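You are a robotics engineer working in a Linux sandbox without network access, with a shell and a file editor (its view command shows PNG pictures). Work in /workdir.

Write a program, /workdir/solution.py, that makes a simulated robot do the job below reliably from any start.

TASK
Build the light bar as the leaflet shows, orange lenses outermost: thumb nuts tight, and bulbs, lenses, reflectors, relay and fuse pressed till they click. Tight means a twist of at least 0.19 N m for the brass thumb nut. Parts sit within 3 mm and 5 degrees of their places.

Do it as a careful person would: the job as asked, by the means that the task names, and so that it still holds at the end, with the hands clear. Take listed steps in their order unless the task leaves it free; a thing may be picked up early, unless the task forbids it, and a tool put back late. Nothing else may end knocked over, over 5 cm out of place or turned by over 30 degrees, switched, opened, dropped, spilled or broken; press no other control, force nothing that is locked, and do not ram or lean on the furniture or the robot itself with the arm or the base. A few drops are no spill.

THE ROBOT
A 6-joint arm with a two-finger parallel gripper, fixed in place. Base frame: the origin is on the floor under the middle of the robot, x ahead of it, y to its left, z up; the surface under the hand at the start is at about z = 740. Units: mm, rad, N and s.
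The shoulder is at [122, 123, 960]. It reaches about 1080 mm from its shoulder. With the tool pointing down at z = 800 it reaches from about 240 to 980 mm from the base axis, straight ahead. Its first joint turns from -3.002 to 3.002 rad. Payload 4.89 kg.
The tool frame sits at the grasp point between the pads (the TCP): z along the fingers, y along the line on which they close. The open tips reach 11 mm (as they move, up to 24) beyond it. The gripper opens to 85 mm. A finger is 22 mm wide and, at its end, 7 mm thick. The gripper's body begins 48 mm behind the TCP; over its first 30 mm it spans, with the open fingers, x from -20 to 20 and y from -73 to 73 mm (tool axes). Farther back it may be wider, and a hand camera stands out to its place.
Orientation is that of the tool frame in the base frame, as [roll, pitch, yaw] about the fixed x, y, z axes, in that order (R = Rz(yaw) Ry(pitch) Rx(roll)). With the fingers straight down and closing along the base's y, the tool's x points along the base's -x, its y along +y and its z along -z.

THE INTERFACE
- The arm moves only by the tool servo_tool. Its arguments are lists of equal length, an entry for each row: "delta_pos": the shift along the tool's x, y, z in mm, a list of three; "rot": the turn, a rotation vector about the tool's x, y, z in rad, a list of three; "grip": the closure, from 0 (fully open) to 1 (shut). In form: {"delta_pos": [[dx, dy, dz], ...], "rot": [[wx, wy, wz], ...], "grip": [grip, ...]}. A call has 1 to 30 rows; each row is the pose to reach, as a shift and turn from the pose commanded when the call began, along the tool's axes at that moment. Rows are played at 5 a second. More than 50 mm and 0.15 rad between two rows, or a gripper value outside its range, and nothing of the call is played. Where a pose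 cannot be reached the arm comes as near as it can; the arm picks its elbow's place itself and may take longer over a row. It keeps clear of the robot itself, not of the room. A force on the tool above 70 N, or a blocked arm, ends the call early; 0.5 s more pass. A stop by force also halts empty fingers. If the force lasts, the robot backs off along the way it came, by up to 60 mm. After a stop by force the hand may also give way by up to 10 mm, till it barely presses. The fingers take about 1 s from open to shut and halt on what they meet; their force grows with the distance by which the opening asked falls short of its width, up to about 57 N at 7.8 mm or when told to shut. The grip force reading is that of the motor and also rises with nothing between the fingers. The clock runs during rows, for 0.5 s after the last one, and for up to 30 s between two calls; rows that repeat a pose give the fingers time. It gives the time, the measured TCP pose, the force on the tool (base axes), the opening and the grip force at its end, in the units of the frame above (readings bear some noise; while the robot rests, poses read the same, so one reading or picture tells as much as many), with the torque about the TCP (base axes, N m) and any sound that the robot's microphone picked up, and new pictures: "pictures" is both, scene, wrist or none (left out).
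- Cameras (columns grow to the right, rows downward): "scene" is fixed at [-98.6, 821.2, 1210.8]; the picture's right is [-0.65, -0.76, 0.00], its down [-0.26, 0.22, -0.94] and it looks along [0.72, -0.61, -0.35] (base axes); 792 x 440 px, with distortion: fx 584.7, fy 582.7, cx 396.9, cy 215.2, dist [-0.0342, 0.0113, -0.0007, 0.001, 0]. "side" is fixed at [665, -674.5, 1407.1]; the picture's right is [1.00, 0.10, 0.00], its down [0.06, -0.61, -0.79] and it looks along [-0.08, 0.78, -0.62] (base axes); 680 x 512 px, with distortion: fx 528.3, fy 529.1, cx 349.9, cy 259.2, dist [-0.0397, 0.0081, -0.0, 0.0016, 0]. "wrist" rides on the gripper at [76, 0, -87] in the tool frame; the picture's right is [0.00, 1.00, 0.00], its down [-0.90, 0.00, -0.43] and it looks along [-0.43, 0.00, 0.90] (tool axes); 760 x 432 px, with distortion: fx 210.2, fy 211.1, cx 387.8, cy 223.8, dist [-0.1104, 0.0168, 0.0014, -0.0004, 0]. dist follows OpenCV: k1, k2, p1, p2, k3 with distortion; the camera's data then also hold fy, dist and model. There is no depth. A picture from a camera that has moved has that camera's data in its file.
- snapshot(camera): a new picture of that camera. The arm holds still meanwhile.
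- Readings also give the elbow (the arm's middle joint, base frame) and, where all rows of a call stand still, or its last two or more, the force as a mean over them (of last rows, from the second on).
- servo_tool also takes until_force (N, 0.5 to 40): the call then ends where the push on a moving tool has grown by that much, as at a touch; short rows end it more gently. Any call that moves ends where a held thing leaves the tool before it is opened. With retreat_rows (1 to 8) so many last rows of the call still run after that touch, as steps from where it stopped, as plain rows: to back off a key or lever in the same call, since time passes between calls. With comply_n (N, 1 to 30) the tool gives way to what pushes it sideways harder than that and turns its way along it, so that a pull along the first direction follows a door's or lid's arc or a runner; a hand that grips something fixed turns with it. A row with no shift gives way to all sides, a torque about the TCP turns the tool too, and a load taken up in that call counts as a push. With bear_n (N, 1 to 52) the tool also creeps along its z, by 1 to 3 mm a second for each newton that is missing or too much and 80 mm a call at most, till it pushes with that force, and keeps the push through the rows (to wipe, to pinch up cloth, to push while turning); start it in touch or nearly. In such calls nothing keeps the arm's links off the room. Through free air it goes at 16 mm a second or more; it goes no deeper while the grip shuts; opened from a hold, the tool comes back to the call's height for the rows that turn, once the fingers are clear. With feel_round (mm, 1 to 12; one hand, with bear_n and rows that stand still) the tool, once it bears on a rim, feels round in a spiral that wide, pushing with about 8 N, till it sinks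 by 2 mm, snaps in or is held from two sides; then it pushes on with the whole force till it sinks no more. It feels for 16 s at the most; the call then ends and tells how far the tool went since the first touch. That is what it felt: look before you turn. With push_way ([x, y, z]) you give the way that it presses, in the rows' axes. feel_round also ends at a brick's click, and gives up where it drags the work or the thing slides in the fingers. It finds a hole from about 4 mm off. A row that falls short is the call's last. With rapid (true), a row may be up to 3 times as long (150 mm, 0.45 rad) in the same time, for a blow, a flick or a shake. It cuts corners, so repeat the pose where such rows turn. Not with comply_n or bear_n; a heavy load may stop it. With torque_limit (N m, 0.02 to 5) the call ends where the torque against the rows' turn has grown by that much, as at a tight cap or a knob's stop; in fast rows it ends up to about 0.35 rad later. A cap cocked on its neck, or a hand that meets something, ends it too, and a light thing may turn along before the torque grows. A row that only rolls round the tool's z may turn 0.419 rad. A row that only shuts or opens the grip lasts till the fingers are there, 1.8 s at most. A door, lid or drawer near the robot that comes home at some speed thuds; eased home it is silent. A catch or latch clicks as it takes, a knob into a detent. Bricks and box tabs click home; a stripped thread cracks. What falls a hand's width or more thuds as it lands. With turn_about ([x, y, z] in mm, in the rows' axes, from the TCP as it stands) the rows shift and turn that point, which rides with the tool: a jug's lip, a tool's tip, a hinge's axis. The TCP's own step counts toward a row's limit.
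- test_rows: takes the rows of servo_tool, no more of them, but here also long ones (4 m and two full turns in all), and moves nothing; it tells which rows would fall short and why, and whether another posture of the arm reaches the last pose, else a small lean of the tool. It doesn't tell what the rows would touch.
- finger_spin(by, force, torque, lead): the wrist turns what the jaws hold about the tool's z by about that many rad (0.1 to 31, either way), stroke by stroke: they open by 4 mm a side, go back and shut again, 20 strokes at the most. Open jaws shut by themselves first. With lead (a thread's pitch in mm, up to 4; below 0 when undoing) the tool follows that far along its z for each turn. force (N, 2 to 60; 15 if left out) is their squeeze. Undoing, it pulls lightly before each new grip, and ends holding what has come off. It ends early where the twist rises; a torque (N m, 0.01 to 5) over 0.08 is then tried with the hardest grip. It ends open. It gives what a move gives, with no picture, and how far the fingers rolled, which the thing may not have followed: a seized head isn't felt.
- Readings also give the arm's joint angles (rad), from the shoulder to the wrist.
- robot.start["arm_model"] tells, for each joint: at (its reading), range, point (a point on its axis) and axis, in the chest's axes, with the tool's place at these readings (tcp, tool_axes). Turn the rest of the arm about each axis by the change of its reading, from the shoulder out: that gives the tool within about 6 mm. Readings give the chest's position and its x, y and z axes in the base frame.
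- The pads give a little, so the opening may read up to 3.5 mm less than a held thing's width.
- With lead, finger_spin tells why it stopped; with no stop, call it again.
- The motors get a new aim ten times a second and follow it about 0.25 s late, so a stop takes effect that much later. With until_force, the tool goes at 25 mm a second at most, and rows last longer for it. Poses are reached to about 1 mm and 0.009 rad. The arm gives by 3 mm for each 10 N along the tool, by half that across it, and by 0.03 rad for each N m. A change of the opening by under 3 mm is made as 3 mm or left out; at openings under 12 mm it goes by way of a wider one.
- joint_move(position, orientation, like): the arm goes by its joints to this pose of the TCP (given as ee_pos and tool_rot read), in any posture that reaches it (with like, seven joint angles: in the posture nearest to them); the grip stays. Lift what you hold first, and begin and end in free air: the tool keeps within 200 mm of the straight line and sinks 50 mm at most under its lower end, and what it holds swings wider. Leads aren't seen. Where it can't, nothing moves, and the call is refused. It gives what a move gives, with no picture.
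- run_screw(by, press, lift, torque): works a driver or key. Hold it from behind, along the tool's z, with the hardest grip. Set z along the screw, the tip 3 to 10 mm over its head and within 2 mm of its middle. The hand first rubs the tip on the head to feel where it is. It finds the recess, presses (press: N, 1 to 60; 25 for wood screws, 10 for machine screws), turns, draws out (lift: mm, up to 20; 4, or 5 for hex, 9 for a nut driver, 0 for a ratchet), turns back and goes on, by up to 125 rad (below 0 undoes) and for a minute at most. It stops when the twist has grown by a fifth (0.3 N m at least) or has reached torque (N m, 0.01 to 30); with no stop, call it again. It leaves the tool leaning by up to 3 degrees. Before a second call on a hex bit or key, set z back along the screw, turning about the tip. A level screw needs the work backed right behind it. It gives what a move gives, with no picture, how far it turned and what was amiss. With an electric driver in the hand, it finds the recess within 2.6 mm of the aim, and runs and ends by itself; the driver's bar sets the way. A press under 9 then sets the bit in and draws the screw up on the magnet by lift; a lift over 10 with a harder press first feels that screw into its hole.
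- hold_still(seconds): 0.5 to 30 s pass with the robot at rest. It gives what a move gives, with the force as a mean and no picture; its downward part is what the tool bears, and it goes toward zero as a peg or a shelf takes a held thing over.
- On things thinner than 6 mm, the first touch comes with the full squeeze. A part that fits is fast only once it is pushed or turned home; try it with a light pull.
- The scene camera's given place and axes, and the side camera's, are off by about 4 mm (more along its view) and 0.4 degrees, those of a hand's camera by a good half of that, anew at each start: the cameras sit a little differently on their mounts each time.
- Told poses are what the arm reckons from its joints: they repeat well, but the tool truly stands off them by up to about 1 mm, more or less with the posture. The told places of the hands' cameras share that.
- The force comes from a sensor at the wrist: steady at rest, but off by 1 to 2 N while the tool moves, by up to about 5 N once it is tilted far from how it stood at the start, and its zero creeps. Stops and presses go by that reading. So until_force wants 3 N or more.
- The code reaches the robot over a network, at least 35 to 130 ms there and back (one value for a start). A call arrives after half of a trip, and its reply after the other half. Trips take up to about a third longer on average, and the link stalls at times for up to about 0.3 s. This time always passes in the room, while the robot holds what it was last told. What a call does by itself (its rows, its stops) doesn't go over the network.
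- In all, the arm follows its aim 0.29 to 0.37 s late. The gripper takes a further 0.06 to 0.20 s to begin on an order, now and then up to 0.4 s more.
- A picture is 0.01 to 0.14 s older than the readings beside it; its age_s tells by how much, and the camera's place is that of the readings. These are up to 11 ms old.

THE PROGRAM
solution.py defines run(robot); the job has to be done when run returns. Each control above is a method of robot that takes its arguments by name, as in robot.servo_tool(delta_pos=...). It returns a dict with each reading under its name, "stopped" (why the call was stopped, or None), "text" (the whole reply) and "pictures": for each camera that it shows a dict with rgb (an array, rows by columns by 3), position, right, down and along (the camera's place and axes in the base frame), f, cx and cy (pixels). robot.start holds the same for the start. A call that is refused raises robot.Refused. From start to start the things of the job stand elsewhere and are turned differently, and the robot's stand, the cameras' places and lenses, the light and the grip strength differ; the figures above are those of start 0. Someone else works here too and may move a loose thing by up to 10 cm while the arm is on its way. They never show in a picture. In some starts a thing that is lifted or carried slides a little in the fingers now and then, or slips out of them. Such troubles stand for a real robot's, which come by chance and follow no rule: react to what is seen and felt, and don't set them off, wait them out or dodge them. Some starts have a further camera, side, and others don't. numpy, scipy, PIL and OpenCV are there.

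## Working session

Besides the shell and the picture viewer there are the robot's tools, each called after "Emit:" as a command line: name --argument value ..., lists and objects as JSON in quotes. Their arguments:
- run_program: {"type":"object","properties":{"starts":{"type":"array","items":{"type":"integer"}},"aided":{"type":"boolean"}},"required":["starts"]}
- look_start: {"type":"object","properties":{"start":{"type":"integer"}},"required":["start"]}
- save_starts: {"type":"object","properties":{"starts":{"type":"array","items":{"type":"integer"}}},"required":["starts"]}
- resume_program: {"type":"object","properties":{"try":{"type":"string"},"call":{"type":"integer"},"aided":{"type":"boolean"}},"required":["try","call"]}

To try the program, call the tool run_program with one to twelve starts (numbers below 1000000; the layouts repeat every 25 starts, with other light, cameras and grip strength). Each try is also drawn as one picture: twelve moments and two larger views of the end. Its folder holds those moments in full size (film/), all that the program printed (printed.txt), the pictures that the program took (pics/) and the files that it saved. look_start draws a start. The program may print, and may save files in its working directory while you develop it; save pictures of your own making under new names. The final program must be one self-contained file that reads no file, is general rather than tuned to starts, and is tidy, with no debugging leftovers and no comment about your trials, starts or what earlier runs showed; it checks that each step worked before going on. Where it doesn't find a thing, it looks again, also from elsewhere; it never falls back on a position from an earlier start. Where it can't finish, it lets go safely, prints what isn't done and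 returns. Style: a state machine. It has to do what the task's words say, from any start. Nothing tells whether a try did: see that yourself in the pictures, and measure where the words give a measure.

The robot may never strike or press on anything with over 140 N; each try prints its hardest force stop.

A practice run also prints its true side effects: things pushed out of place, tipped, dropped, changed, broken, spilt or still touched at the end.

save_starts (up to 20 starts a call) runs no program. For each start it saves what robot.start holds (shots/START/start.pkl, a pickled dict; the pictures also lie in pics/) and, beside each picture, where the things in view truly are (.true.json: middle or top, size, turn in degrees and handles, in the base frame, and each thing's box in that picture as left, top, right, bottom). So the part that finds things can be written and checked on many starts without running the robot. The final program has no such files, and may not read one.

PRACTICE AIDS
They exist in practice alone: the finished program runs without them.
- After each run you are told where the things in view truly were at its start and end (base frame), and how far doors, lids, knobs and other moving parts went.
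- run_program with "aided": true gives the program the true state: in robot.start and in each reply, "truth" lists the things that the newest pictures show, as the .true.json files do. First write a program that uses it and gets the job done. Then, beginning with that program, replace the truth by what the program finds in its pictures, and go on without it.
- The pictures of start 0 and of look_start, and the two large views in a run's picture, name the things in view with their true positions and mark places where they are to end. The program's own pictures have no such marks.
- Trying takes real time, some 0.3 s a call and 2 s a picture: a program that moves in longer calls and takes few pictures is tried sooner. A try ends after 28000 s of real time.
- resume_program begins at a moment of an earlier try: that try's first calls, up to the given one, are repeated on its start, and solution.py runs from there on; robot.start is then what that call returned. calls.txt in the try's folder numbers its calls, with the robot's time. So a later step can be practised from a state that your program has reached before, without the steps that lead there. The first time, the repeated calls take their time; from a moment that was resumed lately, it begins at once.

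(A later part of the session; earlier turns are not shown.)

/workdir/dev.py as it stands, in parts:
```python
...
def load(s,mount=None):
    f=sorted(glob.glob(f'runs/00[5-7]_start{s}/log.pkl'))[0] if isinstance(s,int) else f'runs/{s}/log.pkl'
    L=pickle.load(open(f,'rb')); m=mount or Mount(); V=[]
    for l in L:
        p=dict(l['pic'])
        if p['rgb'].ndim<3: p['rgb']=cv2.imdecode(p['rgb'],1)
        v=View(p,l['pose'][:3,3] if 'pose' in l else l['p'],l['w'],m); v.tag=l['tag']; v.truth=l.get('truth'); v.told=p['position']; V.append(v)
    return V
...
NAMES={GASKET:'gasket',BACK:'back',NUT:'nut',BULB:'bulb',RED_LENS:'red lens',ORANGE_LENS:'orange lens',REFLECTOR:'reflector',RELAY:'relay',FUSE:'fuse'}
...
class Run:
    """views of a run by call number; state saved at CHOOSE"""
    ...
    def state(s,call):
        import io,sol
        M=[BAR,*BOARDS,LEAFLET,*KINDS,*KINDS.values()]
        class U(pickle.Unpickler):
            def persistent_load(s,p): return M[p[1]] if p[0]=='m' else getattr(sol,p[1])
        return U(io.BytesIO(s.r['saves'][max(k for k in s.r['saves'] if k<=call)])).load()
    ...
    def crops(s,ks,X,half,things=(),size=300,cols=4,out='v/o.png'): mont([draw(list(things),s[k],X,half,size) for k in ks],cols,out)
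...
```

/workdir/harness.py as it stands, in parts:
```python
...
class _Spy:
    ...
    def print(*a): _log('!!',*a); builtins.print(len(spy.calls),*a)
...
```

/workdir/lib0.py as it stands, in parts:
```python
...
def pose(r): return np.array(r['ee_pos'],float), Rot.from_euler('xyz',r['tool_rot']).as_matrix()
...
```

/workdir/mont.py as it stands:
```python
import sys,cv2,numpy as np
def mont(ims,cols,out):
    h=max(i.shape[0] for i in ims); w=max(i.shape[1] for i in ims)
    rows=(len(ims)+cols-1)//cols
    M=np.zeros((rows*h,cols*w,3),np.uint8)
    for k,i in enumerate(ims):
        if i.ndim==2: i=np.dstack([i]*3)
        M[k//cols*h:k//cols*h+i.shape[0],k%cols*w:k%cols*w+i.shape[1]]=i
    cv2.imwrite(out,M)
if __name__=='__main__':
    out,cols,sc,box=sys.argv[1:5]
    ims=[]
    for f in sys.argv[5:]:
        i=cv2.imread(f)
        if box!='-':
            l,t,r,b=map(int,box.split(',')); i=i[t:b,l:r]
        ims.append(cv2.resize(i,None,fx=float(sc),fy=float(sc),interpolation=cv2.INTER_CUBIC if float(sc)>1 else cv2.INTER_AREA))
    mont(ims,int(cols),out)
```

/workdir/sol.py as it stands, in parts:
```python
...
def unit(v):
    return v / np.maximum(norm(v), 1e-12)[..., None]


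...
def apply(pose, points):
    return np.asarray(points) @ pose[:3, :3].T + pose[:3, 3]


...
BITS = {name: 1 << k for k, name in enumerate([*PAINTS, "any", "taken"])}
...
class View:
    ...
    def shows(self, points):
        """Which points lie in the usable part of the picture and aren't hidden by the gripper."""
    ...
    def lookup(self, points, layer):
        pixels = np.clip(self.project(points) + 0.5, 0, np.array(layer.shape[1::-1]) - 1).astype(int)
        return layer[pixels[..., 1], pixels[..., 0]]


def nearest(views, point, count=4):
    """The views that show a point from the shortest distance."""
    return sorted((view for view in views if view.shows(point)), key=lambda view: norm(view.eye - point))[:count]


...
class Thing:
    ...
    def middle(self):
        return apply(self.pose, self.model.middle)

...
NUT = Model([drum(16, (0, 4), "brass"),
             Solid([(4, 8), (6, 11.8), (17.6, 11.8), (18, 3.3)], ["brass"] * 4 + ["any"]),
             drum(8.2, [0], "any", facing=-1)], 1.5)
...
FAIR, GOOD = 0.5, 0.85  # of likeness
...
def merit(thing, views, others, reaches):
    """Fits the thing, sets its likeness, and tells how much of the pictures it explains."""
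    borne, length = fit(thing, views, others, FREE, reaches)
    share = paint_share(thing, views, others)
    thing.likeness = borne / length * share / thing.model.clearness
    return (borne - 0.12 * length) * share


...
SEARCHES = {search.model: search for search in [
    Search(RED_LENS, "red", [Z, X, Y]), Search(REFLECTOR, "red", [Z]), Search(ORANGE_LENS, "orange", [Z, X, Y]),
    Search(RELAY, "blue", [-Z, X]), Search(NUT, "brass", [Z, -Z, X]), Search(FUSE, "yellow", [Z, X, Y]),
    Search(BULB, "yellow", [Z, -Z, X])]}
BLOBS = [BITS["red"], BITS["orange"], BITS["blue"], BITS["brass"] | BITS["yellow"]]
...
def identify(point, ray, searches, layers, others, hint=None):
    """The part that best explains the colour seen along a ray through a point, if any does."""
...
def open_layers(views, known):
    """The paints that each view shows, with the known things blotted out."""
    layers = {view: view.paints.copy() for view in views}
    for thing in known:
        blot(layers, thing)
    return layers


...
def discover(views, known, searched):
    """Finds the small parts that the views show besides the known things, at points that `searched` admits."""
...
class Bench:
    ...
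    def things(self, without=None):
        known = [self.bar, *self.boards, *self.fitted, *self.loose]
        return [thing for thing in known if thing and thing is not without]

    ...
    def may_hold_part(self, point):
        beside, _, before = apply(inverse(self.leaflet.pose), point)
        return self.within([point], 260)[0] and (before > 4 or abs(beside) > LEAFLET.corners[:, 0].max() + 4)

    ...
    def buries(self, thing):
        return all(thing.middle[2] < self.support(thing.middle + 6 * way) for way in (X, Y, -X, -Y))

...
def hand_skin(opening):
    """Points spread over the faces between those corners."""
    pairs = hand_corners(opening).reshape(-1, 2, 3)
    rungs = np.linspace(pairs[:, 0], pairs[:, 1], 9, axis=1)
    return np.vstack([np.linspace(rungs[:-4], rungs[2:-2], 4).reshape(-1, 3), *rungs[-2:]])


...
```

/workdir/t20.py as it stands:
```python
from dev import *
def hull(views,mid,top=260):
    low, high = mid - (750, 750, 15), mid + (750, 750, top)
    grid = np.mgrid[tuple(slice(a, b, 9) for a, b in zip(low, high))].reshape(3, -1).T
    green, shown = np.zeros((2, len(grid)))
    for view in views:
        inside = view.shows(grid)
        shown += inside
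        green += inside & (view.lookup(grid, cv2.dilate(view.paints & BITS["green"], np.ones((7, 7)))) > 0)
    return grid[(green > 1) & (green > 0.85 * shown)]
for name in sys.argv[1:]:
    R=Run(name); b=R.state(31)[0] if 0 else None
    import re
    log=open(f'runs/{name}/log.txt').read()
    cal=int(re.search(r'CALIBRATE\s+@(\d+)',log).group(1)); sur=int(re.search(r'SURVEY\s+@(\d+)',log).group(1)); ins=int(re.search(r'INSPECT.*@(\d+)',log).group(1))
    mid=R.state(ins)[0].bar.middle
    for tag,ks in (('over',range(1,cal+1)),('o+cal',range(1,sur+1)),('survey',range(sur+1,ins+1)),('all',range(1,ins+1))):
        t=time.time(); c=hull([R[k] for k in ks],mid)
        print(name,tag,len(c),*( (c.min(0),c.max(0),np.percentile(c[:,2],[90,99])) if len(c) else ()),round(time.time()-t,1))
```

```bash
cd /workdir && python - <<'E'
import glob,json,collections
C=collections.Counter()
for f in glob.glob('shots/*/pics/*.true.json'):
    d=json.load(open(f))
    L=d if isinstance(d,list) else d.get('things',d)
    for t in L: C[t['name']]+=1
print(C)
E
for r in $(ls runs | grep -E '^03[56]_'); do echo $r; done | xargs -P 8 -n 1 env OMP_NUM_THREADS=1 python t20.py 2>&1 | grep -E 'survey|over' | sort; nproc
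```

```text
Counter({'brass thumb nut': 300, 'led bulb': 225, 'black gasket': 150, 'grey lamp back': 150, 'white light bar': 75, 'orange lens': 75, 'red lens': 75, 'round reflector': 75, 'blue relay': 75})
035_start100 over 8915 [ 698.23 -572.8   747.05] [1013.23  -59.8  1017.05] [891.05 954.05] 4.7
035_start100 survey 4002 [ 716.23 -572.8   747.05] [ 986.23 -320.8   873.05] [819.05 855.05] 15.6
035_start101 over 10854 [ 728.37 -537.59  747.15] [1151.37  -33.59 1017.15] [900.15 999.15] 4.8
035_start101 survey 3414 [ 809.37 -537.59  747.15] [1052.37 -267.59  873.15] [825.45 855.15] 18.8
035_start104 over 10727 [ 730.93 -538.92  747.05] [1144.93  -34.92 1017.05] [900.05 999.05] 2.9
035_start104 survey 3303 [ 802.93 -538.92  747.05] [1045.93 -259.92  882.05] [819.05 855.05] 16.1
035_start105 over 8660 [754.04 -10.61 746.45] [1240.04  259.39 1016.45] [908.45 989.45] 4.7
035_start105 survey 3193 [925.04 -28.61 746.45] [1276.04  250.39  881.45] [827.45 863.45] 19.3
035_start107 over 9165 [ 696.27 -577.55  746.6 ] [1020.27  -73.55 1016.6 ] [890.6 962.6] 4.5
035_start107 survey 3630 [ 705.27 -577.55  746.6 ] [ 966.27 -316.55  881.6 ] [818.6 854.6] 14.7
035_start108 over 8809 [749.87  -5.35 746.52] [1244.87  264.65 1016.52] [908.52 998.52] 4.9
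035_start108 survey 3235 [920.87 -23.35 746.52] [1280.87  255.65  881.52] [827.52 863.52] 19.4
035_start109 over 10871 [ 726.07 -539.24  746.24] [1149.07  -35.24 1016.24] [899.24 989.24] 4.0
035_start109 survey 3502 [ 807.07 -539.24  746.24] [1050.07 -269.24  881.24] [827.24 854.24] 19.8
035_start110 over 9997 [ 717.59 -435.05  745.43] [1086.59   14.95 1015.43] [898.43 979.43] 2.6
035_start110 survey 3851 [ 753.59 -435.05  745.43] [1023.59 -165.05  871.43] [817.43 853.43] 17.6
035_start112 over 10054 [ 702.98 -547.84  746.6 ] [1035.98  -43.84 1016.6 ] [899.6 971.6] 4.4
035_start112 survey 3708 [ 702.98 -547.84  746.6 ] [ 963.98 -268.84  881.6 ] [827.6 863.6] 17.9
035_start114 over 10333 [ 730.65 -525.76  745.76] [1081.65  -39.76 1015.76] [898.76 979.76] 3.0
035_start114 survey 3755 [ 757.65 -525.76  745.76] [1009.65 -264.76  880.76] [826.76 862.76] 19.7
035_start121 over 10271 [ 654.84 -476.76  746.63] [ 951.84 -125.76 1016.63] [908.63 989.63] 4.1
035_start121 survey 3752 [ 654.84 -476.76  746.63] [ 906.84 -215.76  881.63] [827.63 863.63] 15.9
035_start122 over 10653 [ 654.08 -473.37  745.95] [ 951.08 -122.37 1015.95] [916.95 988.95] 4.1
035_start122 survey 3664 [ 654.08 -473.37  745.95] [ 906.08 -221.37  880.95] [826.95 862.95] 17.5
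036_start102 over 10374 [ 659.63 -473.29  746.1 ] [ 956.63 -122.29 1016.1 ] [908.1 989.1] 3.5
036_start102 survey 3622 [ 650.63 -473.29  746.1 ] [ 911.63 -221.29  881.1 ] [818.1 854.1] 17.9
036_start103 over 9652 [ 703.17 -544.23  746.44] [1027.17  -49.23 1016.44] [890.44 962.44] 4.1
036_start103 survey 3383 [ 703.17 -544.23  746.44] [ 955.17 -274.23  872.44] [818.44 854.44] 17.9
036_start106 over 11097 [ 647.87 -381.79  746.26] [ 953.87  -39.79 1016.26] [935.26 998.62] 3.4
036_start106 survey 4018 [ 656.87 -381.79  746.26] [ 926.87 -120.79  881.26] [827.26 863.26] 17.2
036_start111 over 9921 [ 688.88 -479.99  746.56] [1021.88  -20.99 1016.56] [899.56 980.56] 3.8
036_start111 survey 3562 [ 706.88 -479.99  746.56] [ 958.88 -218.99  872.56] [818.56 854.56] 18.5
036_start113 over 9582 [ 695.85 -528.29  746.98] [1019.85  -33.29 1016.98] [899.98 971.98] 4.2
036_start113 survey 3333 [ 704.85 -528.29  746.98] [ 947.85 -267.29  872.98] [818.98 854.98] 15.1
036_start115 over 10448 [ 655.92 -485.39  746.77] [ 961.92 -125.39 1016.77] [908.77 980.77] 3.9
036_start115 survey 3806 [ 655.92 -485.39  746.77] [ 925.92 -215.39  872.77] [818.77 854.77] 18.1
036_start116 over 10419 [ 674.75 -394.93  746.56] [1025.75  -61.93 1016.56] [917.56 998.56] 4.0
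036_start116 survey 3734 [ 701.75 -394.93  746.56] [ 971.75 -115.93  881.56] [827.56 854.56] 15.1
036_start117 over 10078 [ 695.86 -545.21  746.2 ] [1019.86  -50.21 1016.2 ] [899.2 971.2] 3.1
036_start117 survey 3802 [ 704.86 -545.21  746.2 ] [ 956.86 -266.21  881.2 ] [827.2 863.2] 19.0
036_start118 over 10144 [ 655.85 -475.73  745.61] [ 952.85 -124.73 1015.61] [907.61 988.61] 3.6
036_start118 survey 3852 [ 655.85 -475.73  745.61] [ 916.85 -214.73  880.61] [826.61 862.61] 20.3
036_start119 over 10054 [ 663.48 -544.45  745.47] [ 960.48 -175.45 1015.47] [898.47 970.47] 4.0
036_start119 survey 3899 [ 654.48 -544.45  745.47] [ 915.48 -238.45  889.47] [826.47 862.47] 16.2
036_start120 over 10103 [744.19  62.35 746.77] [1221.19  341.35 1016.77] [908.77 998.77] 3.3
036_start120 survey 3280 [843.19  53.35 746.77] [1221.19  323.35  872.77] [818.77 854.77] 18.6
036_start123 over 10181 [ 682.4  -445.29  746.33] [1024.4   -94.29 1016.33] [908.33 989.33] 4.6
036_start123 survey 3742 [ 709.4  -445.29  746.33] [ 961.4  -166.29  881.33] [827.33 854.33] 23.4
2
```

```bash
cd /workdir && OMP_NUM_THREADS=1 python -c "
from dev import *
R=Run('036_start115')
for k in (31,45,85,138,189,239):
    b=R.state(k)[0]
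    print(k,[(t.middle.round().tolist(),round(t.likeness,2)) for t in b.loose if t.model is NUT])
R.crops([25,26,27,30,31,275,276,285],[463,-178,752],50)
"; cat src/50_find.py
```

```text
31 [([550.0, 690.0, 758.0], np.float64(1.1)), ([552.0, 628.0, 758.0], np.float64(1.22)), ([609.0, -21.0, 758.0], np.float64(1.14))]
45 [([550.0, 690.0, 758.0], np.float64(1.1)), ([552.0, 628.0, 758.0], np.float64(1.22)), ([609.0, -21.0, 758.0], np.float64(1.14))]
85 [([550.0, 690.0, 758.0], np.float64(1.1)), ([552.0, 628.0, 758.0], np.float64(1.22)), ([609.0, -21.0, 758.0], np.float64(1.14))]
138 [([550.0, 690.0, 758.0], np.float64(1.1)), ([609.0, -21.0, 758.0], np.float64(1.14))]
189 [([550.0, 690.0, 758.0], np.float64(1.1))]
239 []
# ---------------------------------------------------------------- finding small coloured things

class Search:
    """What is needed to tell a small part by its colour and to guess how it lies. `ups` are the
    directions of its frame that point up where it lies flat."""

    def __init__(self, model, paint, ups):
        self.model, self.bit = model, BITS[paint]
        own = model.skin[model.paints == self.bit]
        self.heart, self.size = Z * np.percentile(own[:, 2], [25, 75]).mean(), np.ptp(own, axis=0)
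        painted = np.flatnonzero(model.paints != BITS["any"])
        self.chosen = np.random.default_rng(0).permutation(painted)[:130]
        self.patch = model.patch * len(painted) / len(self.chosen)
        self.rests = [np.array([turn(Z, yaw * DEG) @ swing(up, Z) @ shift(-self.heart)
                                for yaw in range(0, 360 if up[2] == 0 else 1 if model in ROUND else 180, 15)])
                      for up in ups]

    def cover(self, poses, layers):
        """For each pose, the area in mm2 that would have the right colour less that which wouldn't."""
        turns = poses[:, :3, :3].transpose(0, 2, 1)
        points = self.model.skin[self.chosen] @ turns + poses[:, None, :3, 3]
        normals, paints, total = self.model.normals[self.chosen] @ turns, self.model.paints[self.chosen], 0
        for view, layer in layers.items():
            bits = view.lookup(points, layer)
            worth = np.select([bits & paints > 0, bits & BITS["any"] > 0, bits == BITS["taken"]], [1, 0.5, 0], -1)
            facing = np.maximum(normals @ unit(view.eye - points[0, 0]), 0)
            total = total + worth * facing @ np.where(paints == self.bit, 1, 0.5)
        return total * self.patch / len(layers)

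    def shows_colour(self, thing, layers):
        seen = [(view, *skin_seen(thing, view)) for view in layers]
        bits = np.concatenate([view.lookup(points[paints == self.bit], layers[view]) for view, points, paints in seen])
        return np.count_nonzero(bits & self.bit) > 0.3 * len(bits)

    def climb(self, poses, layers, freedom, count):
        """Betters the poses' cover by random steps, and returns the best few that differ, with their cover."""
        chance, covers = np.random.default_rng(1), self.cover(poses, layers)
        for kept, spread in ((8, 4), (8, 3), (6, 2), (4, 1.5), (3, 0.8)):
            poses = poses[np.argsort(-covers)[:kept * count]]
            poses, covers = evolve(poses, 40 * count // len(poses), chance, self.heart, spread * np.array(freedom),
                                   lambda tries: self.cover(tries, layers))
        distinct = []
        for k in np.argsort(-covers):
            if not any(alike(self.model, poses[k], pose, 25 * DEG) and abs(pose[2, 3] - poses[k, 2, 3]) < 4
                       for _, pose in distinct):
                distinct.append((covers[k], poses[k]))
        return distinct[:count]

    def flat_guesses(self, point, ray, layers):
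        for rests in self.rests:
            heights = TABLE_Z + np.array([0, BOARD_TOP, BAR_TOP]) - apply(rests[0], self.model.corners)[:, 2].min()
            poses = np.vstack([shift(point + ray * (height - point[2]) / ray[2]) @ rests for height in heights])
            yield from self.climb(poses, layers, [1, 1, 0, 0, 0, 0.03], 2)

    def tumbled_guesses(self, point, ray, layers):
        turns = [frame(rotation) @ shift(-self.heart) for rotation in Rotation.random(100, 0).as_matrix()]
        return self.climb(shift(point) @ np.vstack([turns, *self.rests]), layers, [1, 1, 1, 0.04, 0.04, 0.04], 4)

    def mixups(self, pose):
        """The poses that the coloured body could be mistaken for."""
        found = [pose]
        for swap in Rotation.create_group("O").as_matrix():
            other = pose @ about(self.heart, frame(swap))
            same_shape = np.all(np.abs(np.abs(swap @ self.size) - self.size) < 9)
            if same_shape and not any(alike(self.model, other, earlier, 0.1) for earlier in found):
                found.append(other)
        return found[1:]


SEARCHES = {search.model: search for search in [
    Search(RED_LENS, "red", [Z, X, Y]), Search(REFLECTOR, "red", [Z]), Search(ORANGE_LENS, "orange", [Z, X, Y]),
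    Search(RELAY, "blue", [-Z, X]), Search(NUT, "brass", [Z, -Z, X]), Search(FUSE, "yellow", [Z, X, Y]),
    Search(BULB, "yellow", [Z, -Z, X])]}
BLOBS = [BITS["red"], BITS["orange"], BITS["blue"], BITS["brass"] | BITS["yellow"]]


def alike(model, pose, other, limit):
    """Whether two poses are turned the same way, given that each part looks the same after half a turn."""
    return angle_between(pose[:3, 2], other[:3, 2]) < limit and (
        model in ROUND or abs(pose[:3, 0] @ other[:3, 0]) > np.cos(limit))


def identify(point, ray, searches, layers, others, hint=None):
    """The part that best explains the colour seen along a ray through a point, if any does."""
    views, results = list(layers), [(0, Thing(None, None), None)]
    others = [other for other in others if norm(other.middle - point) < other.model.radius + 50]

    def attempt(search, pose):
        thing = Thing(search.model, pose)
        worth = merit(thing, views, others, (5, 3, 2)) * max(search.cover(thing.pose[None], layers)[0], 0) ** 0.3
        if thing.model in (RED_LENS, ORANGE_LENS) and thing.pose[2, 2] < 0.5:
            worth *= 0.75
        if thing.cloud[:, 2].min() > TABLE_Z - 4 and search.shows_colour(thing, layers):
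            results.append((worth, thing, search))
            results.sort(key=lambda result: -result[0])

    if hint is not None:
        attempt(searches[0], hint)
    for guess in (Search.flat_guesses, Search.tumbled_guesses, Search.flat_guesses):
        guesses = [(cover, search, pose) for search in searches for cover, pose in guess(search, point, ray, layers)]
        most = max(cover for cover, _, _ in guesses)
        for cover, search, pose in guesses:
            if cover > max(0.5 * most, 25):
                attempt(search, pose)
        _, thing, search = results[0]
        for pose in search.mixups(thing.pose) if thing.likeness > 0.3 else ():
            attempt(search, pose)
        _, thing, search = results[0]
        sure = 1.5 * GOOD if thing.model is BULB else GOOD  # a bulb matches well even end for end
        if thing.likeness > sure or most < 25 or (search is None and guess is Search.tumbled_guesses):
            break
        if search:
            point, ray = apply(thing.pose, search.heart), Z
    return results[0][1] if results[0][1].likeness > FAIR else None


def blot(layers, thing):
    """Marks what a known thing hides, or shows of its own colour, as taken."""
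    for view, layer in layers.items():
        mask = np.zeros(layer.shape, np.uint8)
        if thing.model in SEARCHES:
            groups = [thing.model.corners]
        else:
            brass = thing.model.skin[thing.model.paints == BITS["brass"]]
            groups = [point + 3 * np.vstack([X, Y, -X, -Y]) for point in brass]
        for group in groups:
            if apply(inverse(view.camera) @ thing.pose, group[0])[2] > 10:
                cv2.fillConvexPoly(mask, cv2.convexHull(np.int32(view.project(apply(thing.pose, group)) + 0.5)), 1)
        layer[cv2.dilate(mask, np.ones((5, 5))) > 0] = BITS["taken"]


def open_layers(views, known):
    """The paints that each view shows, with the known things blotted out."""
    layers = {view: view.paints.copy() for view in views}
    for thing in known:
        blot(layers, thing)
    return layers


def blob_rays(view, layer, bits):
    """The rays through the middle of each patch of a colour, with its glare and holes filled in."""
    mask = layer & bits > 0
    mask = ndimage.binary_dilation(ndimage.binary_erosion(mask), iterations=8, mask=mask | (layer & BITS["any"] > 0))
    depth = cv2.distanceTransform(np.uint8(ndimage.binary_fill_holes(mask)), cv2.DIST_L2, 3)
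    labels = ndimage.label(depth > 1.3)[0]
    for k, (rows, columns) in enumerate(ndimage.find_objects(labels), 1):
        inner = depth[rows, columns] * (labels[rows, columns] == k)
        yield view.ray(np.argwhere(inner > 0.9 * inner.max()).mean(0)[::-1] + (columns.start, rows.start))


def discover(views, known, searched):
    """Finds the small parts that the views show besides the known things, at points that `searched` admits."""
    layers, found = open_layers(views, known), []
    for bits in BLOBS:
        searches, tried = [search for search in SEARCHES.values() if search.bit & bits], []
        for view in views:
            for ray in blob_rays(view, layers[view], bits):
                line = view.eye + np.outer((TABLE_Z + np.arange(4, 50, 2) - view.eye[2]) / min(ray[2], -0.1), ray)
                near = {other: layers[other] for other in nearest(views, line[6])} if searched(line[6]) else {}
                if view not in near or len(near) < 2:
                    continue
                paints = np.array([other.lookup(line, layer) for other, layer in near.items()])
                votes = np.mean(paints & (bits | BITS["any"]) > 0, axis=0)
                point = line[votes == votes.max()][:12].mean(0)
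                if votes.max() < 0.5 or any(norm(point - place) < 6 for place in tried):
                    continue
                tried.append(point)
                thing = identify(point, ray, searches, near, known + found)
                if thing and all(norm(thing.middle - other.middle) > 12 for other in known + found):
                    found.append(thing)
                    blot(layers, thing)
    return found


def recognise(thing, views, others):
    """The thing as new views show it at about its known place, or None if it isn't there.
    A poor match may turn out to be another part of like colour."""
    if thing.model in PLATES:
        return confirm_plate(thing.model, thing.pose, views, others)
    search, layers = SEARCHES[thing.model], open_layers(views, others)
    heart = apply(thing.pose, search.heart)
    seen = identify(heart, Z, [search], layers, others, thing.pose)
    if seen and seen.likeness < GOOD:
        bits = next(bits for bits in BLOBS if bits & search.bit)
        rivals = [other for other in SEARCHES.values() if other.bit & bits and other is not search]
        return identify(heart, Z, [search, *rivals], layers, others, seen.pose) if rivals else seen
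    return seen


def find_in_hand(model, in_hand, skew, view):
    """A held part as the view shows it. The fingers leave it free only to slide and turn between them, unless they
    took it with a skew, some of which may be left. Of a round part, only a shift across the view can be told."""
    pads, expected = apply(view.tool, Z * (finger_tip(view.opening) - 6)), view.tool @ in_hand
    across, play = view.tool[:3, 1], 0.003 + abs(skew) / 2
    side = unit(np.cross(across, pads - view.eye))
    sight = np.cross(side, across)
    deep, swivel = (0.1, 0.004) if model in ROUND else (0.5, 0.03)
    stiffness = leeway(0.5, 0.2 + 20 * abs(skew), deep, play, swivel, play, axes=np.column_stack([side, across, sight]))

    def fitted(change, reaches):
        thing = Thing(model, change @ expected)
        thing.likeness = likeness(thing, [view], (), stiffness, reaches)
        return thing

    changes = [about(pads, turn(Z, -share * skew)) for share in (0.3, 0.6, 1) if skew]
    if model in ROUND:
        changes += [shift(slide * side) for slide in np.arange(-10, 11, 2)]
    else:
        changes += [shift(slide * side + depth * sight) @ about(pads, turn(across, tilt / model.radius))
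                    for slide, depth in ((0, 0), (4, 0), (-4, 0), (0, 5), (5, 6), (-5, 6), (0, -5))
                    for tilt in (0, -4, 4)]
    held = fitted(np.eye(4), (3, 2, 2))
    reaches = (3, 2) if model in ROUND else (6, 4, 2)
    slid = max((fitted(change, reaches) for change in changes), key=lambda thing: thing.likeness)
    slid = fitted(slid.pose @ inverse(expected), (3, 2, 2))
    return slid if slid.likeness > 1.15 * held.likeness + 0.05 else held

/workdir/dev.py:26: RuntimeWarning: divide by zero encountered in scalar divide
  im=cv2.warpAffine(v.rgb,M,(size,size),flags=cv2.INTER_CUBIC); im=bgr(im*min(2.2,120/im.mean()))
```

View /workdir/v/o.png

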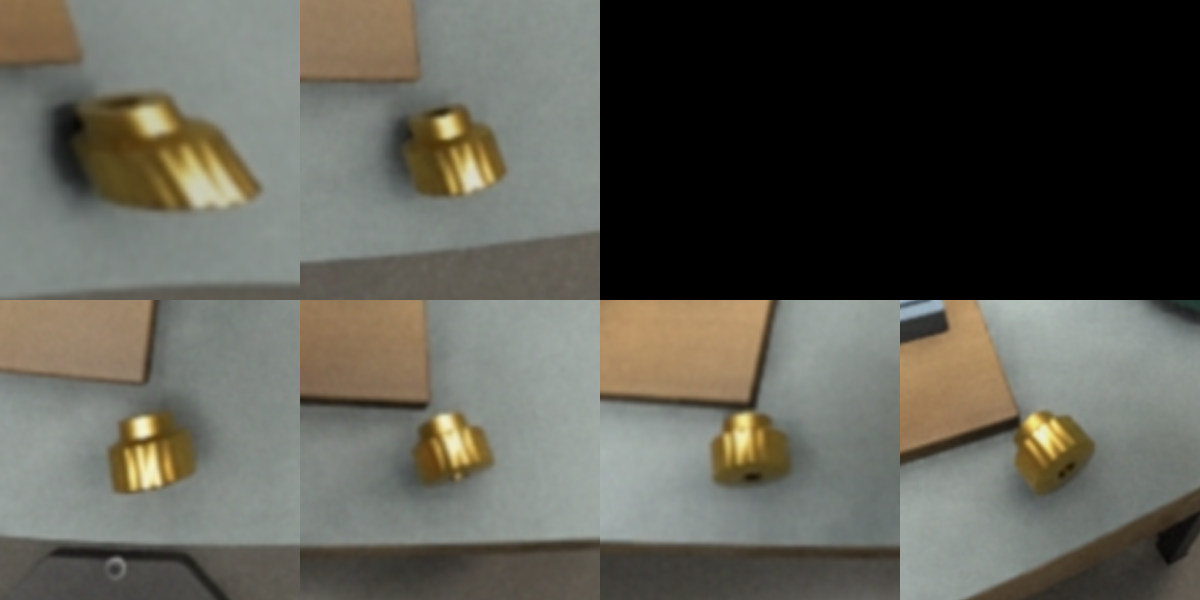

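```bash
cd /workdir && cat > t21.py <<'E'
from dev import *
import sol
R=Run('036_start115')
b=R.state(31)[0]
views=[R[k] for k in range(12,32)]
orig=sol.identify
def spy(point,ray,searches,layers,others,hint=None):
    r=orig(point,ray,searches,layers,others,hint)
    print('identify',point,[views.index(v)+12 for v in layers],r and (NAMES[r.model],r.likeness,r.middle))
    return r
sol.identify=spy
f=discover(views,b.things(),b.may_hold_part)
print([(NAMES[t.model],t.middle,b.may_hold_part(t.middle),b.buries(t)) for t in f])
nut=[t for t in R.state(283)[0].loose if t.model is NUT][0]
print(nut.middle)
t=Thing(NUT,nut.pose); near=nearest(views,nut.middle)
print([views.index(v)+12 for v in near], merit(t,near,[],(5,3,2)),t.likeness,t.middle,FAIR,GOOD)
E
OMP_NUM_THREADS=1 python t21.py; grep -n "def merit" -A22 src/40_fit.py
```

```text
identify [852.56 370.76 755.  ] [20, 15] None
identify [678.29 704.3  763.  ] [14, 16, 13, 15] None
identify [682.49 693.8  781.  ] [14, 16, 13, 15] None
identify [677.56 699.54 767.  ] [14, 16, 13, 15] None
identify [709.07 704.32 760.  ] [14, 16, 15, 13] None
identify [721.96 690.4  776.  ] [14, 15, 16, 13] None
identify [733.91 604.15 782.  ] [15, 14, 16, 19] None
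identify [745.75 619.56 745.  ] [15, 14, 16, 19] None
identify [741.24 607.25 766.  ] [15, 14, 16, 19] None
identify [738.98 604.66 776.  ] [15, 14, 16, 19] None
identify [745.39 606.73 760.  ] [15, 14, 16, 19] None
identify [747.86 686.95 756.  ] [15, 14, 16, 13] None
identify [742.15 689.72 774.  ] [15, 14, 13, 19] None
identify [752.24 577.72 755.  ] [15, 14, 16, 17] None
identify [757.96 722.03 744.  ] [15, 13, 19, 12] None
identify [756.39 702.25 758.  ] [15, 14, 13, 19] None
identify [488.86 656.97 748.  ] [17, 13, 12, 18] None
identify [489.53 621.43 766.8 ] [17, 13, 12, 18] None
identify [499.99 713.71 748.  ] [12, 13, 17, 18] None
identify [523.85 651.93 744.  ] [17, 13, 12, 18] None
identify [ 515.24 -130.59  750.  ] [26, 31, 25, 22] None
identify [ 516.83 -137.24  746.  ] [26, 31, 25, 22] None
identify [518.35 -54.98 763.  ] [26, 25, 31, 22] None
identify [639.27   8.59 760.  ] [24, 27, 25, 23] None
identify [671.06  45.07 782.  ] [24, 28, 27, 23] None
identify [717.17  27.65 777.  ] [28, 24, 27, 23] None
identify [550.11 -55.96 772.  ] [26, 27, 25, 24] None
identify [554.87  -4.68 772.  ] [25, 26, 27, 24] None
identify [545.61 -11.55 748.  ] [25, 26, 27, 24] None
identify [560.9  -24.28 785.  ] [26, 27, 25, 24] None
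identify [565.15   0.29 784.  ] [25, 27, 24, 26] None
identify [631.01  18.08 762.  ] [24, 27, 25, 23] None
identify [ 743.95 -157.56  760.  ] [29, 28, 30, 24] None
identify [ 760.08 -184.39  744.  ] [29, 28, 30, 24] None
identify [ 773.47 -191.98  744.  ] [29, 28, 30, 24] None
identify [ 800.36 -186.28  749.2 ] [29, 28, 30, 24] None
identify [ 808.13 -187.92  744.  ] [29, 28, 30, 24] None
identify [ 462.51 -176.85  751.  ] [31, 26, 25] None
identify [ 511.73 -154.33  760.  ] [31, 26, 25] None
identify [ 516.45 -146.51  766.  ] [31, 26, 25] None
identify [ 522.79 -162.35  759.33] [31, 26, 27, 25] None
identify [626.41   7.7  760.  ] [24, 27, 25, 23] None
identify [638.53  12.39 746.  ] [24, 27, 25, 23] None
identify [624.17 -22.31 769.2 ] [27, 24, 26, 25] None
identify [629.31 -25.33 765.25] [27, 24, 26, 25] None
identify [642.98   7.63 754.5 ] [24, 27, 25, 23] None
identify [565.66 -17.8  782.  ] [24, 27, 25, 26] None
identify [629.2  -33.74 755.  ] [27, 24, 26, 30] None
identify [626.17  -7.67 763.33] [24, 27, 25, 26] None
identify [624.01 -43.76 764.  ] [27, 24, 26, 30] None
identify [622.15 -30.93 766.  ] [27, 24, 26, 25] None
identify [621.55 -18.66 773.6 ] [24, 27, 25, 26] None
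identify [629.63 -41.01 762.67] [27, 24, 26, 30] None
identify [636.32 -30.94 758.  ] [27, 24, 26, 25] None
identify [635.15 -19.9  761.5 ] [24, 27, 25, 26] None
identify [631.42 -13.12 766.33] [24, 27, 25, 26] None
identify [653.83 -25.1  770.  ] [24, 27, 28, 26] None
identify [ 679.54 -167.62  776.  ] [29, 30, 28, 27] None
identify [ 702.47 -188.71  744.  ] [29, 30, 28, 27] None
identify [746.36 -59.71 764.  ] [28, 27, 29, 24] None
identify [816.61  -3.82 748.8 ] [28, 24, 27, 29] None
identify [819.12   3.81 746.  ] [28, 24, 27, 29] None
identify [727.84  -0.66 752.  ] [28, 24, 27, 29] None
identify [731.34 -28.59 770.  ] [28, 24, 27, 29] None
identify [732.07 -48.61 782.  ] [28, 24, 27, 29] None
identify [737.09  -7.38 746.  ] [28, 24, 27, 29] None
identify [765.14 -13.35 764.  ] [28, 24, 27, 29] None
identify [ 779.16 -174.83  780.  ] [29, 28, 30, 24] None
identify [ 801.93 -194.02  749.33] [29, 28, 30, 24] None
identify [529.84 -62.8  768.  ] [26, 25, 31, 30] None
identify [536.47 -77.61 780.  ] [26, 25, 31, 30] None
identify [531.04 -73.71 765.2 ] [26, 25, 31, 30] None
identify [644.46 -26.44 746.  ] [27, 24, 26, 30] None
identify [644.41 -34.44 756.  ] [27, 24, 26, 30] None
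identify [522.61 -47.66 751.  ] [26, 25, 31, 30] None
identify [522.89 -53.08 755.  ] [26, 25, 31, 30] None
identify [525.96 -44.18 744.  ] [26, 25, 31, 30] None
identify [519.47 -62.74 776.  ] [26, 25, 31, 22] None
identify [525.58 -38.21 749.  ] [26, 25, 31, 30] None
identify [522.01 -48.38 770.  ] [26, 25, 31, 22] None
identify [520.52 -36.96 778.  ] [25, 26, 31, 22] None
identify [530.   -33.02 770.  ] [26, 25, 27, 31] None
identify [539.1  -54.24 752.  ] [26, 27, 25, 31] None
identify [542.88 -23.92 757.  ] [26, 25, 27, 31] None
[]
[ 462.86 -178.12  752.06]
[31, 26, 25] 204.83469518693272 0.7767875693910828 [ 463.21 -178.36  751.91] 0.5 0.85
116:def merit(thing, views, others, reaches):
117-    """Fits the thing, sets its likeness, and tells how much of the pictures it explains."""
118-    borne, length = fit(thing, views, others, FREE, reaches)
119-    share = paint_share(thing, views, others)
120-    thing.likeness = borne / length * share / thing.model.clearness
121-    return (borne - 0.12 * length) * share
122-
123-
124-def evolve(poses, brood, chance, pivot, spreads, score):
125-    """Tries random steps from each pose, turning it about a point of its own; returns the best with their scores."""
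126-    tries = np.repeat(poses, brood, axis=0)
127-    steps = chance.normal(0, 1, (len(tries), 6)) * spreads
128-    steps[::brood] = 0
129-    pivots = tries[:, :3, :3] @ pivot + tries[:, :3, 3] + steps[:, :3]
130-    tries[:, :3, :3] = Rotation.from_rotvec(steps[:, 3:]).as_matrix() @ tries[:, :3, :3]
131-    tries[:, :3, 3] = pivots - tries[:, :3, :3] @ pivot
132-    scores = score(tries).reshape(-1, brood)
133-    return tries[np.arange(len(poses)) * brood + scores.argmax(1)], scores.max(1)
134-
135-
136-def calibrate(mount, thing, views):
137-    """Finds how the camera sits on the hand from views of one thing with the hand turned and leaning."""
138-    stiffness = np.diag(np.array([10, 10, 3, 1e-4, 1e-4, 0.1, 3, 3, 3, 0.01, 0.01, 0.01]) ** -2.0)
```

```bash
cd /workdir && cat > t21.py <<'E'
from dev import *
import sol
R=Run('036_start115')
b=R.state(31)[0]
views=[R[k] for k in (31,26,25)]
om=sol.merit
def spy(thing,views,others,reaches):
    p0=thing.pose.copy(); m0=thing.middle
    r=om(thing,views,others,reaches)
    print(NAMES[thing.model],m0.round(),p0[:3,2],'->',thing.middle.round(),thing.pose[:3,2],round(thing.likeness,2),round(r))
    return r
sol.merit=spy
layers=open_layers(views,b.things())
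p=np.array([462.51,-176.85,751.])
r=identify(p,unit(p-views[0].eye),[s for s in SEARCHES.values() if s.bit&BLOBS[3]],layers,b.things())
print(r)
E
OMP_NUM_THREADS=1 python t21.py
```

```text
nut [ 461. -180.  749.] [0. 0. 1.] -> [ 462. -179.  749.] [ 0.09 -0.07  0.99] 0.38 51
nut [ 463. -175.  758.] [0. 0. 1.] -> [ 463. -173.  757.] [ 0.06 -0.09  0.99] 0.24 22
nut [ 460. -181.  749.] [-0.  0. -1.] -> [ 461. -181.  750.] [ 0.11 -0.07 -0.99] 0.3 55
nut [ 462. -179.  752.] [0.06 1.   0.  ] -> [ 463. -179.  752.] [ 0.11  0.99 -0.01] 0.46 83
nut [ 461. -180.  752.] [0.64 0.77 0.  ] -> [ 460. -179.  753.] [ 0.74  0.67 -0.06] 0.28 28
nut [ 463. -174.  752.] [-0.11 -0.99  0.01] -> [ 463. -173.  752.] [-0.09 -0.99 -0.07] 0.36 78
nut [ 464. -176.  755.] [-0.2   0.01 -0.98] -> [ 463. -177.  753.] [-0.14  0.05 -0.99] 0.29 52
nut [ 466. -176.  752.] [-0.97  0.11  0.2 ] -> [ 463. -178.  752.] [-0.88  0.18  0.43] 0.44 82
nut [ 463. -176.  750.] [ 0.2  -0.01  0.98] -> [ 463. -176.  749.] [ 0.14 -0.07  0.99] 0.36 48
nut [ 461. -176.  753.] [ 0.97 -0.11 -0.2 ] -> [ 460. -178.  753.] [ 0.96 -0.18 -0.21] 0.3 35
nut [ 462. -181.  749.] [-0.11  0.72  0.69] -> [ 462. -180.  750.] [0.1  0.71 0.7 ] 0.46 73
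nut [ 461. -178.  747.] [0.07 0.29 0.96] -> [ 462. -180.  747.] [0.12 0.4  0.91] 0.51 83
nut [ 460. -181.  749.] [0.42 0.63 0.65] -> [ 461. -180.  749.] [0.28 0.65 0.7 ] 0.45 70
nut [ 463. -179.  749.] [-0.61  0.12  0.78] -> [ 464. -180.  749.] [-0.68  0.19  0.71] 0.38 54
nut [ 463. -174.  752.] [-0.11 -0.99  0.01] -> [ 463. -173.  752.] [-0.09 -0.99 -0.07] 0.36 78
nut [ 464. -176.  755.] [-0.2   0.01 -0.98] -> [ 463. -177.  753.] [-0.14  0.05 -0.99] 0.29 52
nut [ 466. -176.  752.] [-0.97  0.11  0.2 ] -> [ 463. -178.  752.] [-0.88  0.18  0.43] 0.44 82
nut [ 463. -176.  750.] [ 0.2  -0.01  0.98] -> [ 463. -176.  749.] [ 0.14 -0.07  0.99] 0.36 48
nut [ 461. -176.  753.] [ 0.97 -0.11 -0.2 ] -> [ 460. -178.  753.] [ 0.96 -0.18 -0.21] 0.3 35
nut [ 462. -179.  749.] [0. 0. 1.] -> [ 462. -179.  749.] [0.15 0.02 0.99] 0.42 63
nut [ 463. -175.  758.] [0. 0. 1.] -> [ 463. -173.  757.] [ 0.1  -0.06  0.99] 0.21 16
nut [ 462. -179.  752.] [0.02 1.   0.  ] -> [ 463. -179.  752.] [0.09 1.   0.  ] 0.45 80
nut [ 461. -180.  752.] [0.62 0.79 0.  ] -> [ 461. -179.  753.] [ 0.72  0.69 -0.06] 0.27 24
nut [ 463. -174.  752.] [-0.11 -0.99  0.01] -> [ 463. -173.  752.] [-0.09 -0.99 -0.07] 0.36 78
nut [ 464. -176.  755.] [-0.2   0.01 -0.98] -> [ 463. -177.  753.] [-0.14  0.05 -0.99] 0.29 52
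nut [ 466. -176.  752.] [-0.97  0.11  0.2 ] -> [ 463. -178.  752.] [-0.88  0.18  0.43] 0.44 82
nut [ 463. -176.  750.] [ 0.2  -0.01  0.98] -> [ 463. -176.  749.] [ 0.14 -0.07  0.99] 0.36 48
nut [ 461. -176.  753.] [ 0.97 -0.11 -0.2 ] -> [ 460. -178.  753.] [ 0.96 -0.18 -0.21] 0.3 35
None
```

```bash
cd /workdir && ls runs/036_start115/pics | head; ls shots | tr '\n' ' '; cat > t22.py <<'E'
from dev import *
import re
name=sys.argv[1]; s=int(name.split('start')[1])%25
R=Run(name); log=open(f'runs/{name}/log.txt').read()
cal=int(re.search(r'CALIBRATE\s+@(\d+)',log).group(1)); sur=int(re.search(r'SURVEY\s+@(\d+)',log).group(1)); ins=int(re.search(r'INSPECT.*@(\d+)',log).group(1))
b=R.state(ins)[0]; mid=b.cloth.mean(0)
grid=np.mgrid[mid[0]-250:mid[0]+250:5,mid[1]-250:mid[1]+250:5,742:950:4].reshape(3,-1).T
ok=np.ones(len(grid),bool); n=0
for k in range(1,ins+1):
    v=R[k]; sh=v.shows(grid); g=v.lookup(grid,cv2.morphologyEx(cv2.dilate(v.paints&BITS['green'],np.ones((2,2))),cv2.MORPH_CLOSE,np.ones((15,15))))>0
    ok&=~sh|g; n=n+(sh&g)
ok&=n>0
st=pickle.load(open(f'shots/{s}/start.pkl','rb'))
out=[f'wrist {grid[ok][:,2].max()}']
for c in ('scene','side'):
    if c not in st['pictures']: continue
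    p=st['pictures'][c]; L=(grid-p['position'])@np.column_stack([p['right'],p['down'],p['along']])
    px=cv2.projectPoints(L,np.zeros(3),np.zeros(3),np.array([[p['f'],0,p['cx']],[0,p['fy'],p['cy']],[0,0,1.]]),np.array(p['dist'],float))[0][:,0].astype(int)
    hsv=cv2.cvtColor(np.float32(p['rgb'])/255,cv2.COLOR_RGB2HSV); m=cv2.morphologyEx(cv2.inRange(hsv,(120,.2,.05),(185,1,1)),cv2.MORPH_CLOSE,np.ones((9,9)))
    sh=np.all((px>=0)&(px<m.shape[::-1]),1); px[~sh]=0
    ok&=~sh|(m[px[:,1],px[:,0]]>0)
    out.append(f'{c} {grid[ok][:,2].max(initial=0)}')
c=grid[ok]; T=cKDTree(c); best=(1e9,0)
for k in range(sur+1,ins):
    a,e=R[k].tool,R[k+1].tool
    for u in np.linspace(0,1,8):
        d=T.query(apply(a+(e-a)*u,hand_skin(85)))[0].min(); best=min(best,(round(d),k))
print(name,*out,'span',c.min(0),c.max(0),'first survey clearance',best)
pickle.dump(c,open(f'v/cloth_{name}.pkl','wb'))
E
for r in 036_start115 036_start106 036_start116 036_start120 035_start110 036_start123 036_start102 035_start105; do echo $r; done | xargs -P 2 -n 1 env OMP_NUM_THREADS=1 python t22.py
```

```text
000_scene.json
000_scene.png
000_side.json
000_side.png
000_wrist.json
000_wrist.png
001_wrist.json
001_wrist.png
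002_wrist.json
002_wrist.png
0 1 10 11 12 13 14 15 16 17 18 19 2 20 21 22 23 24 3 4 5 6 7 8 9 036_start106 wrist 946.0 scene 898.0 side 898.0 span [ 672.87 -399.72  742.  ] [ 952.87 -124.72  898.  ] first survey clearance (5, 30)
036_start116 wrist 946.0 scene 918.0 side 910.0 span [ 735.39 -406.08  742.  ] [1025.39 -121.08  910.  ] first survey clearance (12, 28)
036_start120 wrist 946.0 scene 942.0 side 910.0 span [905.08  11.79 742.  ] [1250.08  331.79  910.  ] first survey clearance (15, 29)
035_start110 wrist 946.0 scene 902.0 side 902.0 span [ 767.23 -479.59  742.  ] [1082.23 -174.59  902.  ] first survey clearance (15, 29)
036_start123 wrist 946.0 scene 886.0 side 886.0 span [ 719.48 -472.08  742.  ] [1019.48 -172.08  886.  ] first survey clearance (9, 28)
036_start102 wrist 946.0 scene 890.0 side 870.0 span [ 687.54 -506.53  742.  ] [ 952.54 -221.53  870.  ] first survey clearance (2, 29)
035_start105 wrist 946.0 scene 898.0 side 898.0 span [966.79 -60.27 742.  ] [1311.79  259.73  898.  ] first survey clearance (4, 29)Traceback (most recent call last):
  File "/workdir/t22.py", line 27, in <module>
    d=T.query(apply(a+(e-a)*u,hand_skin(85)))[0].min(); best=min(best,(round(d),k))
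                                                                       ~~~~~^^^
OverflowError: cannot convert float infinity to integer
```

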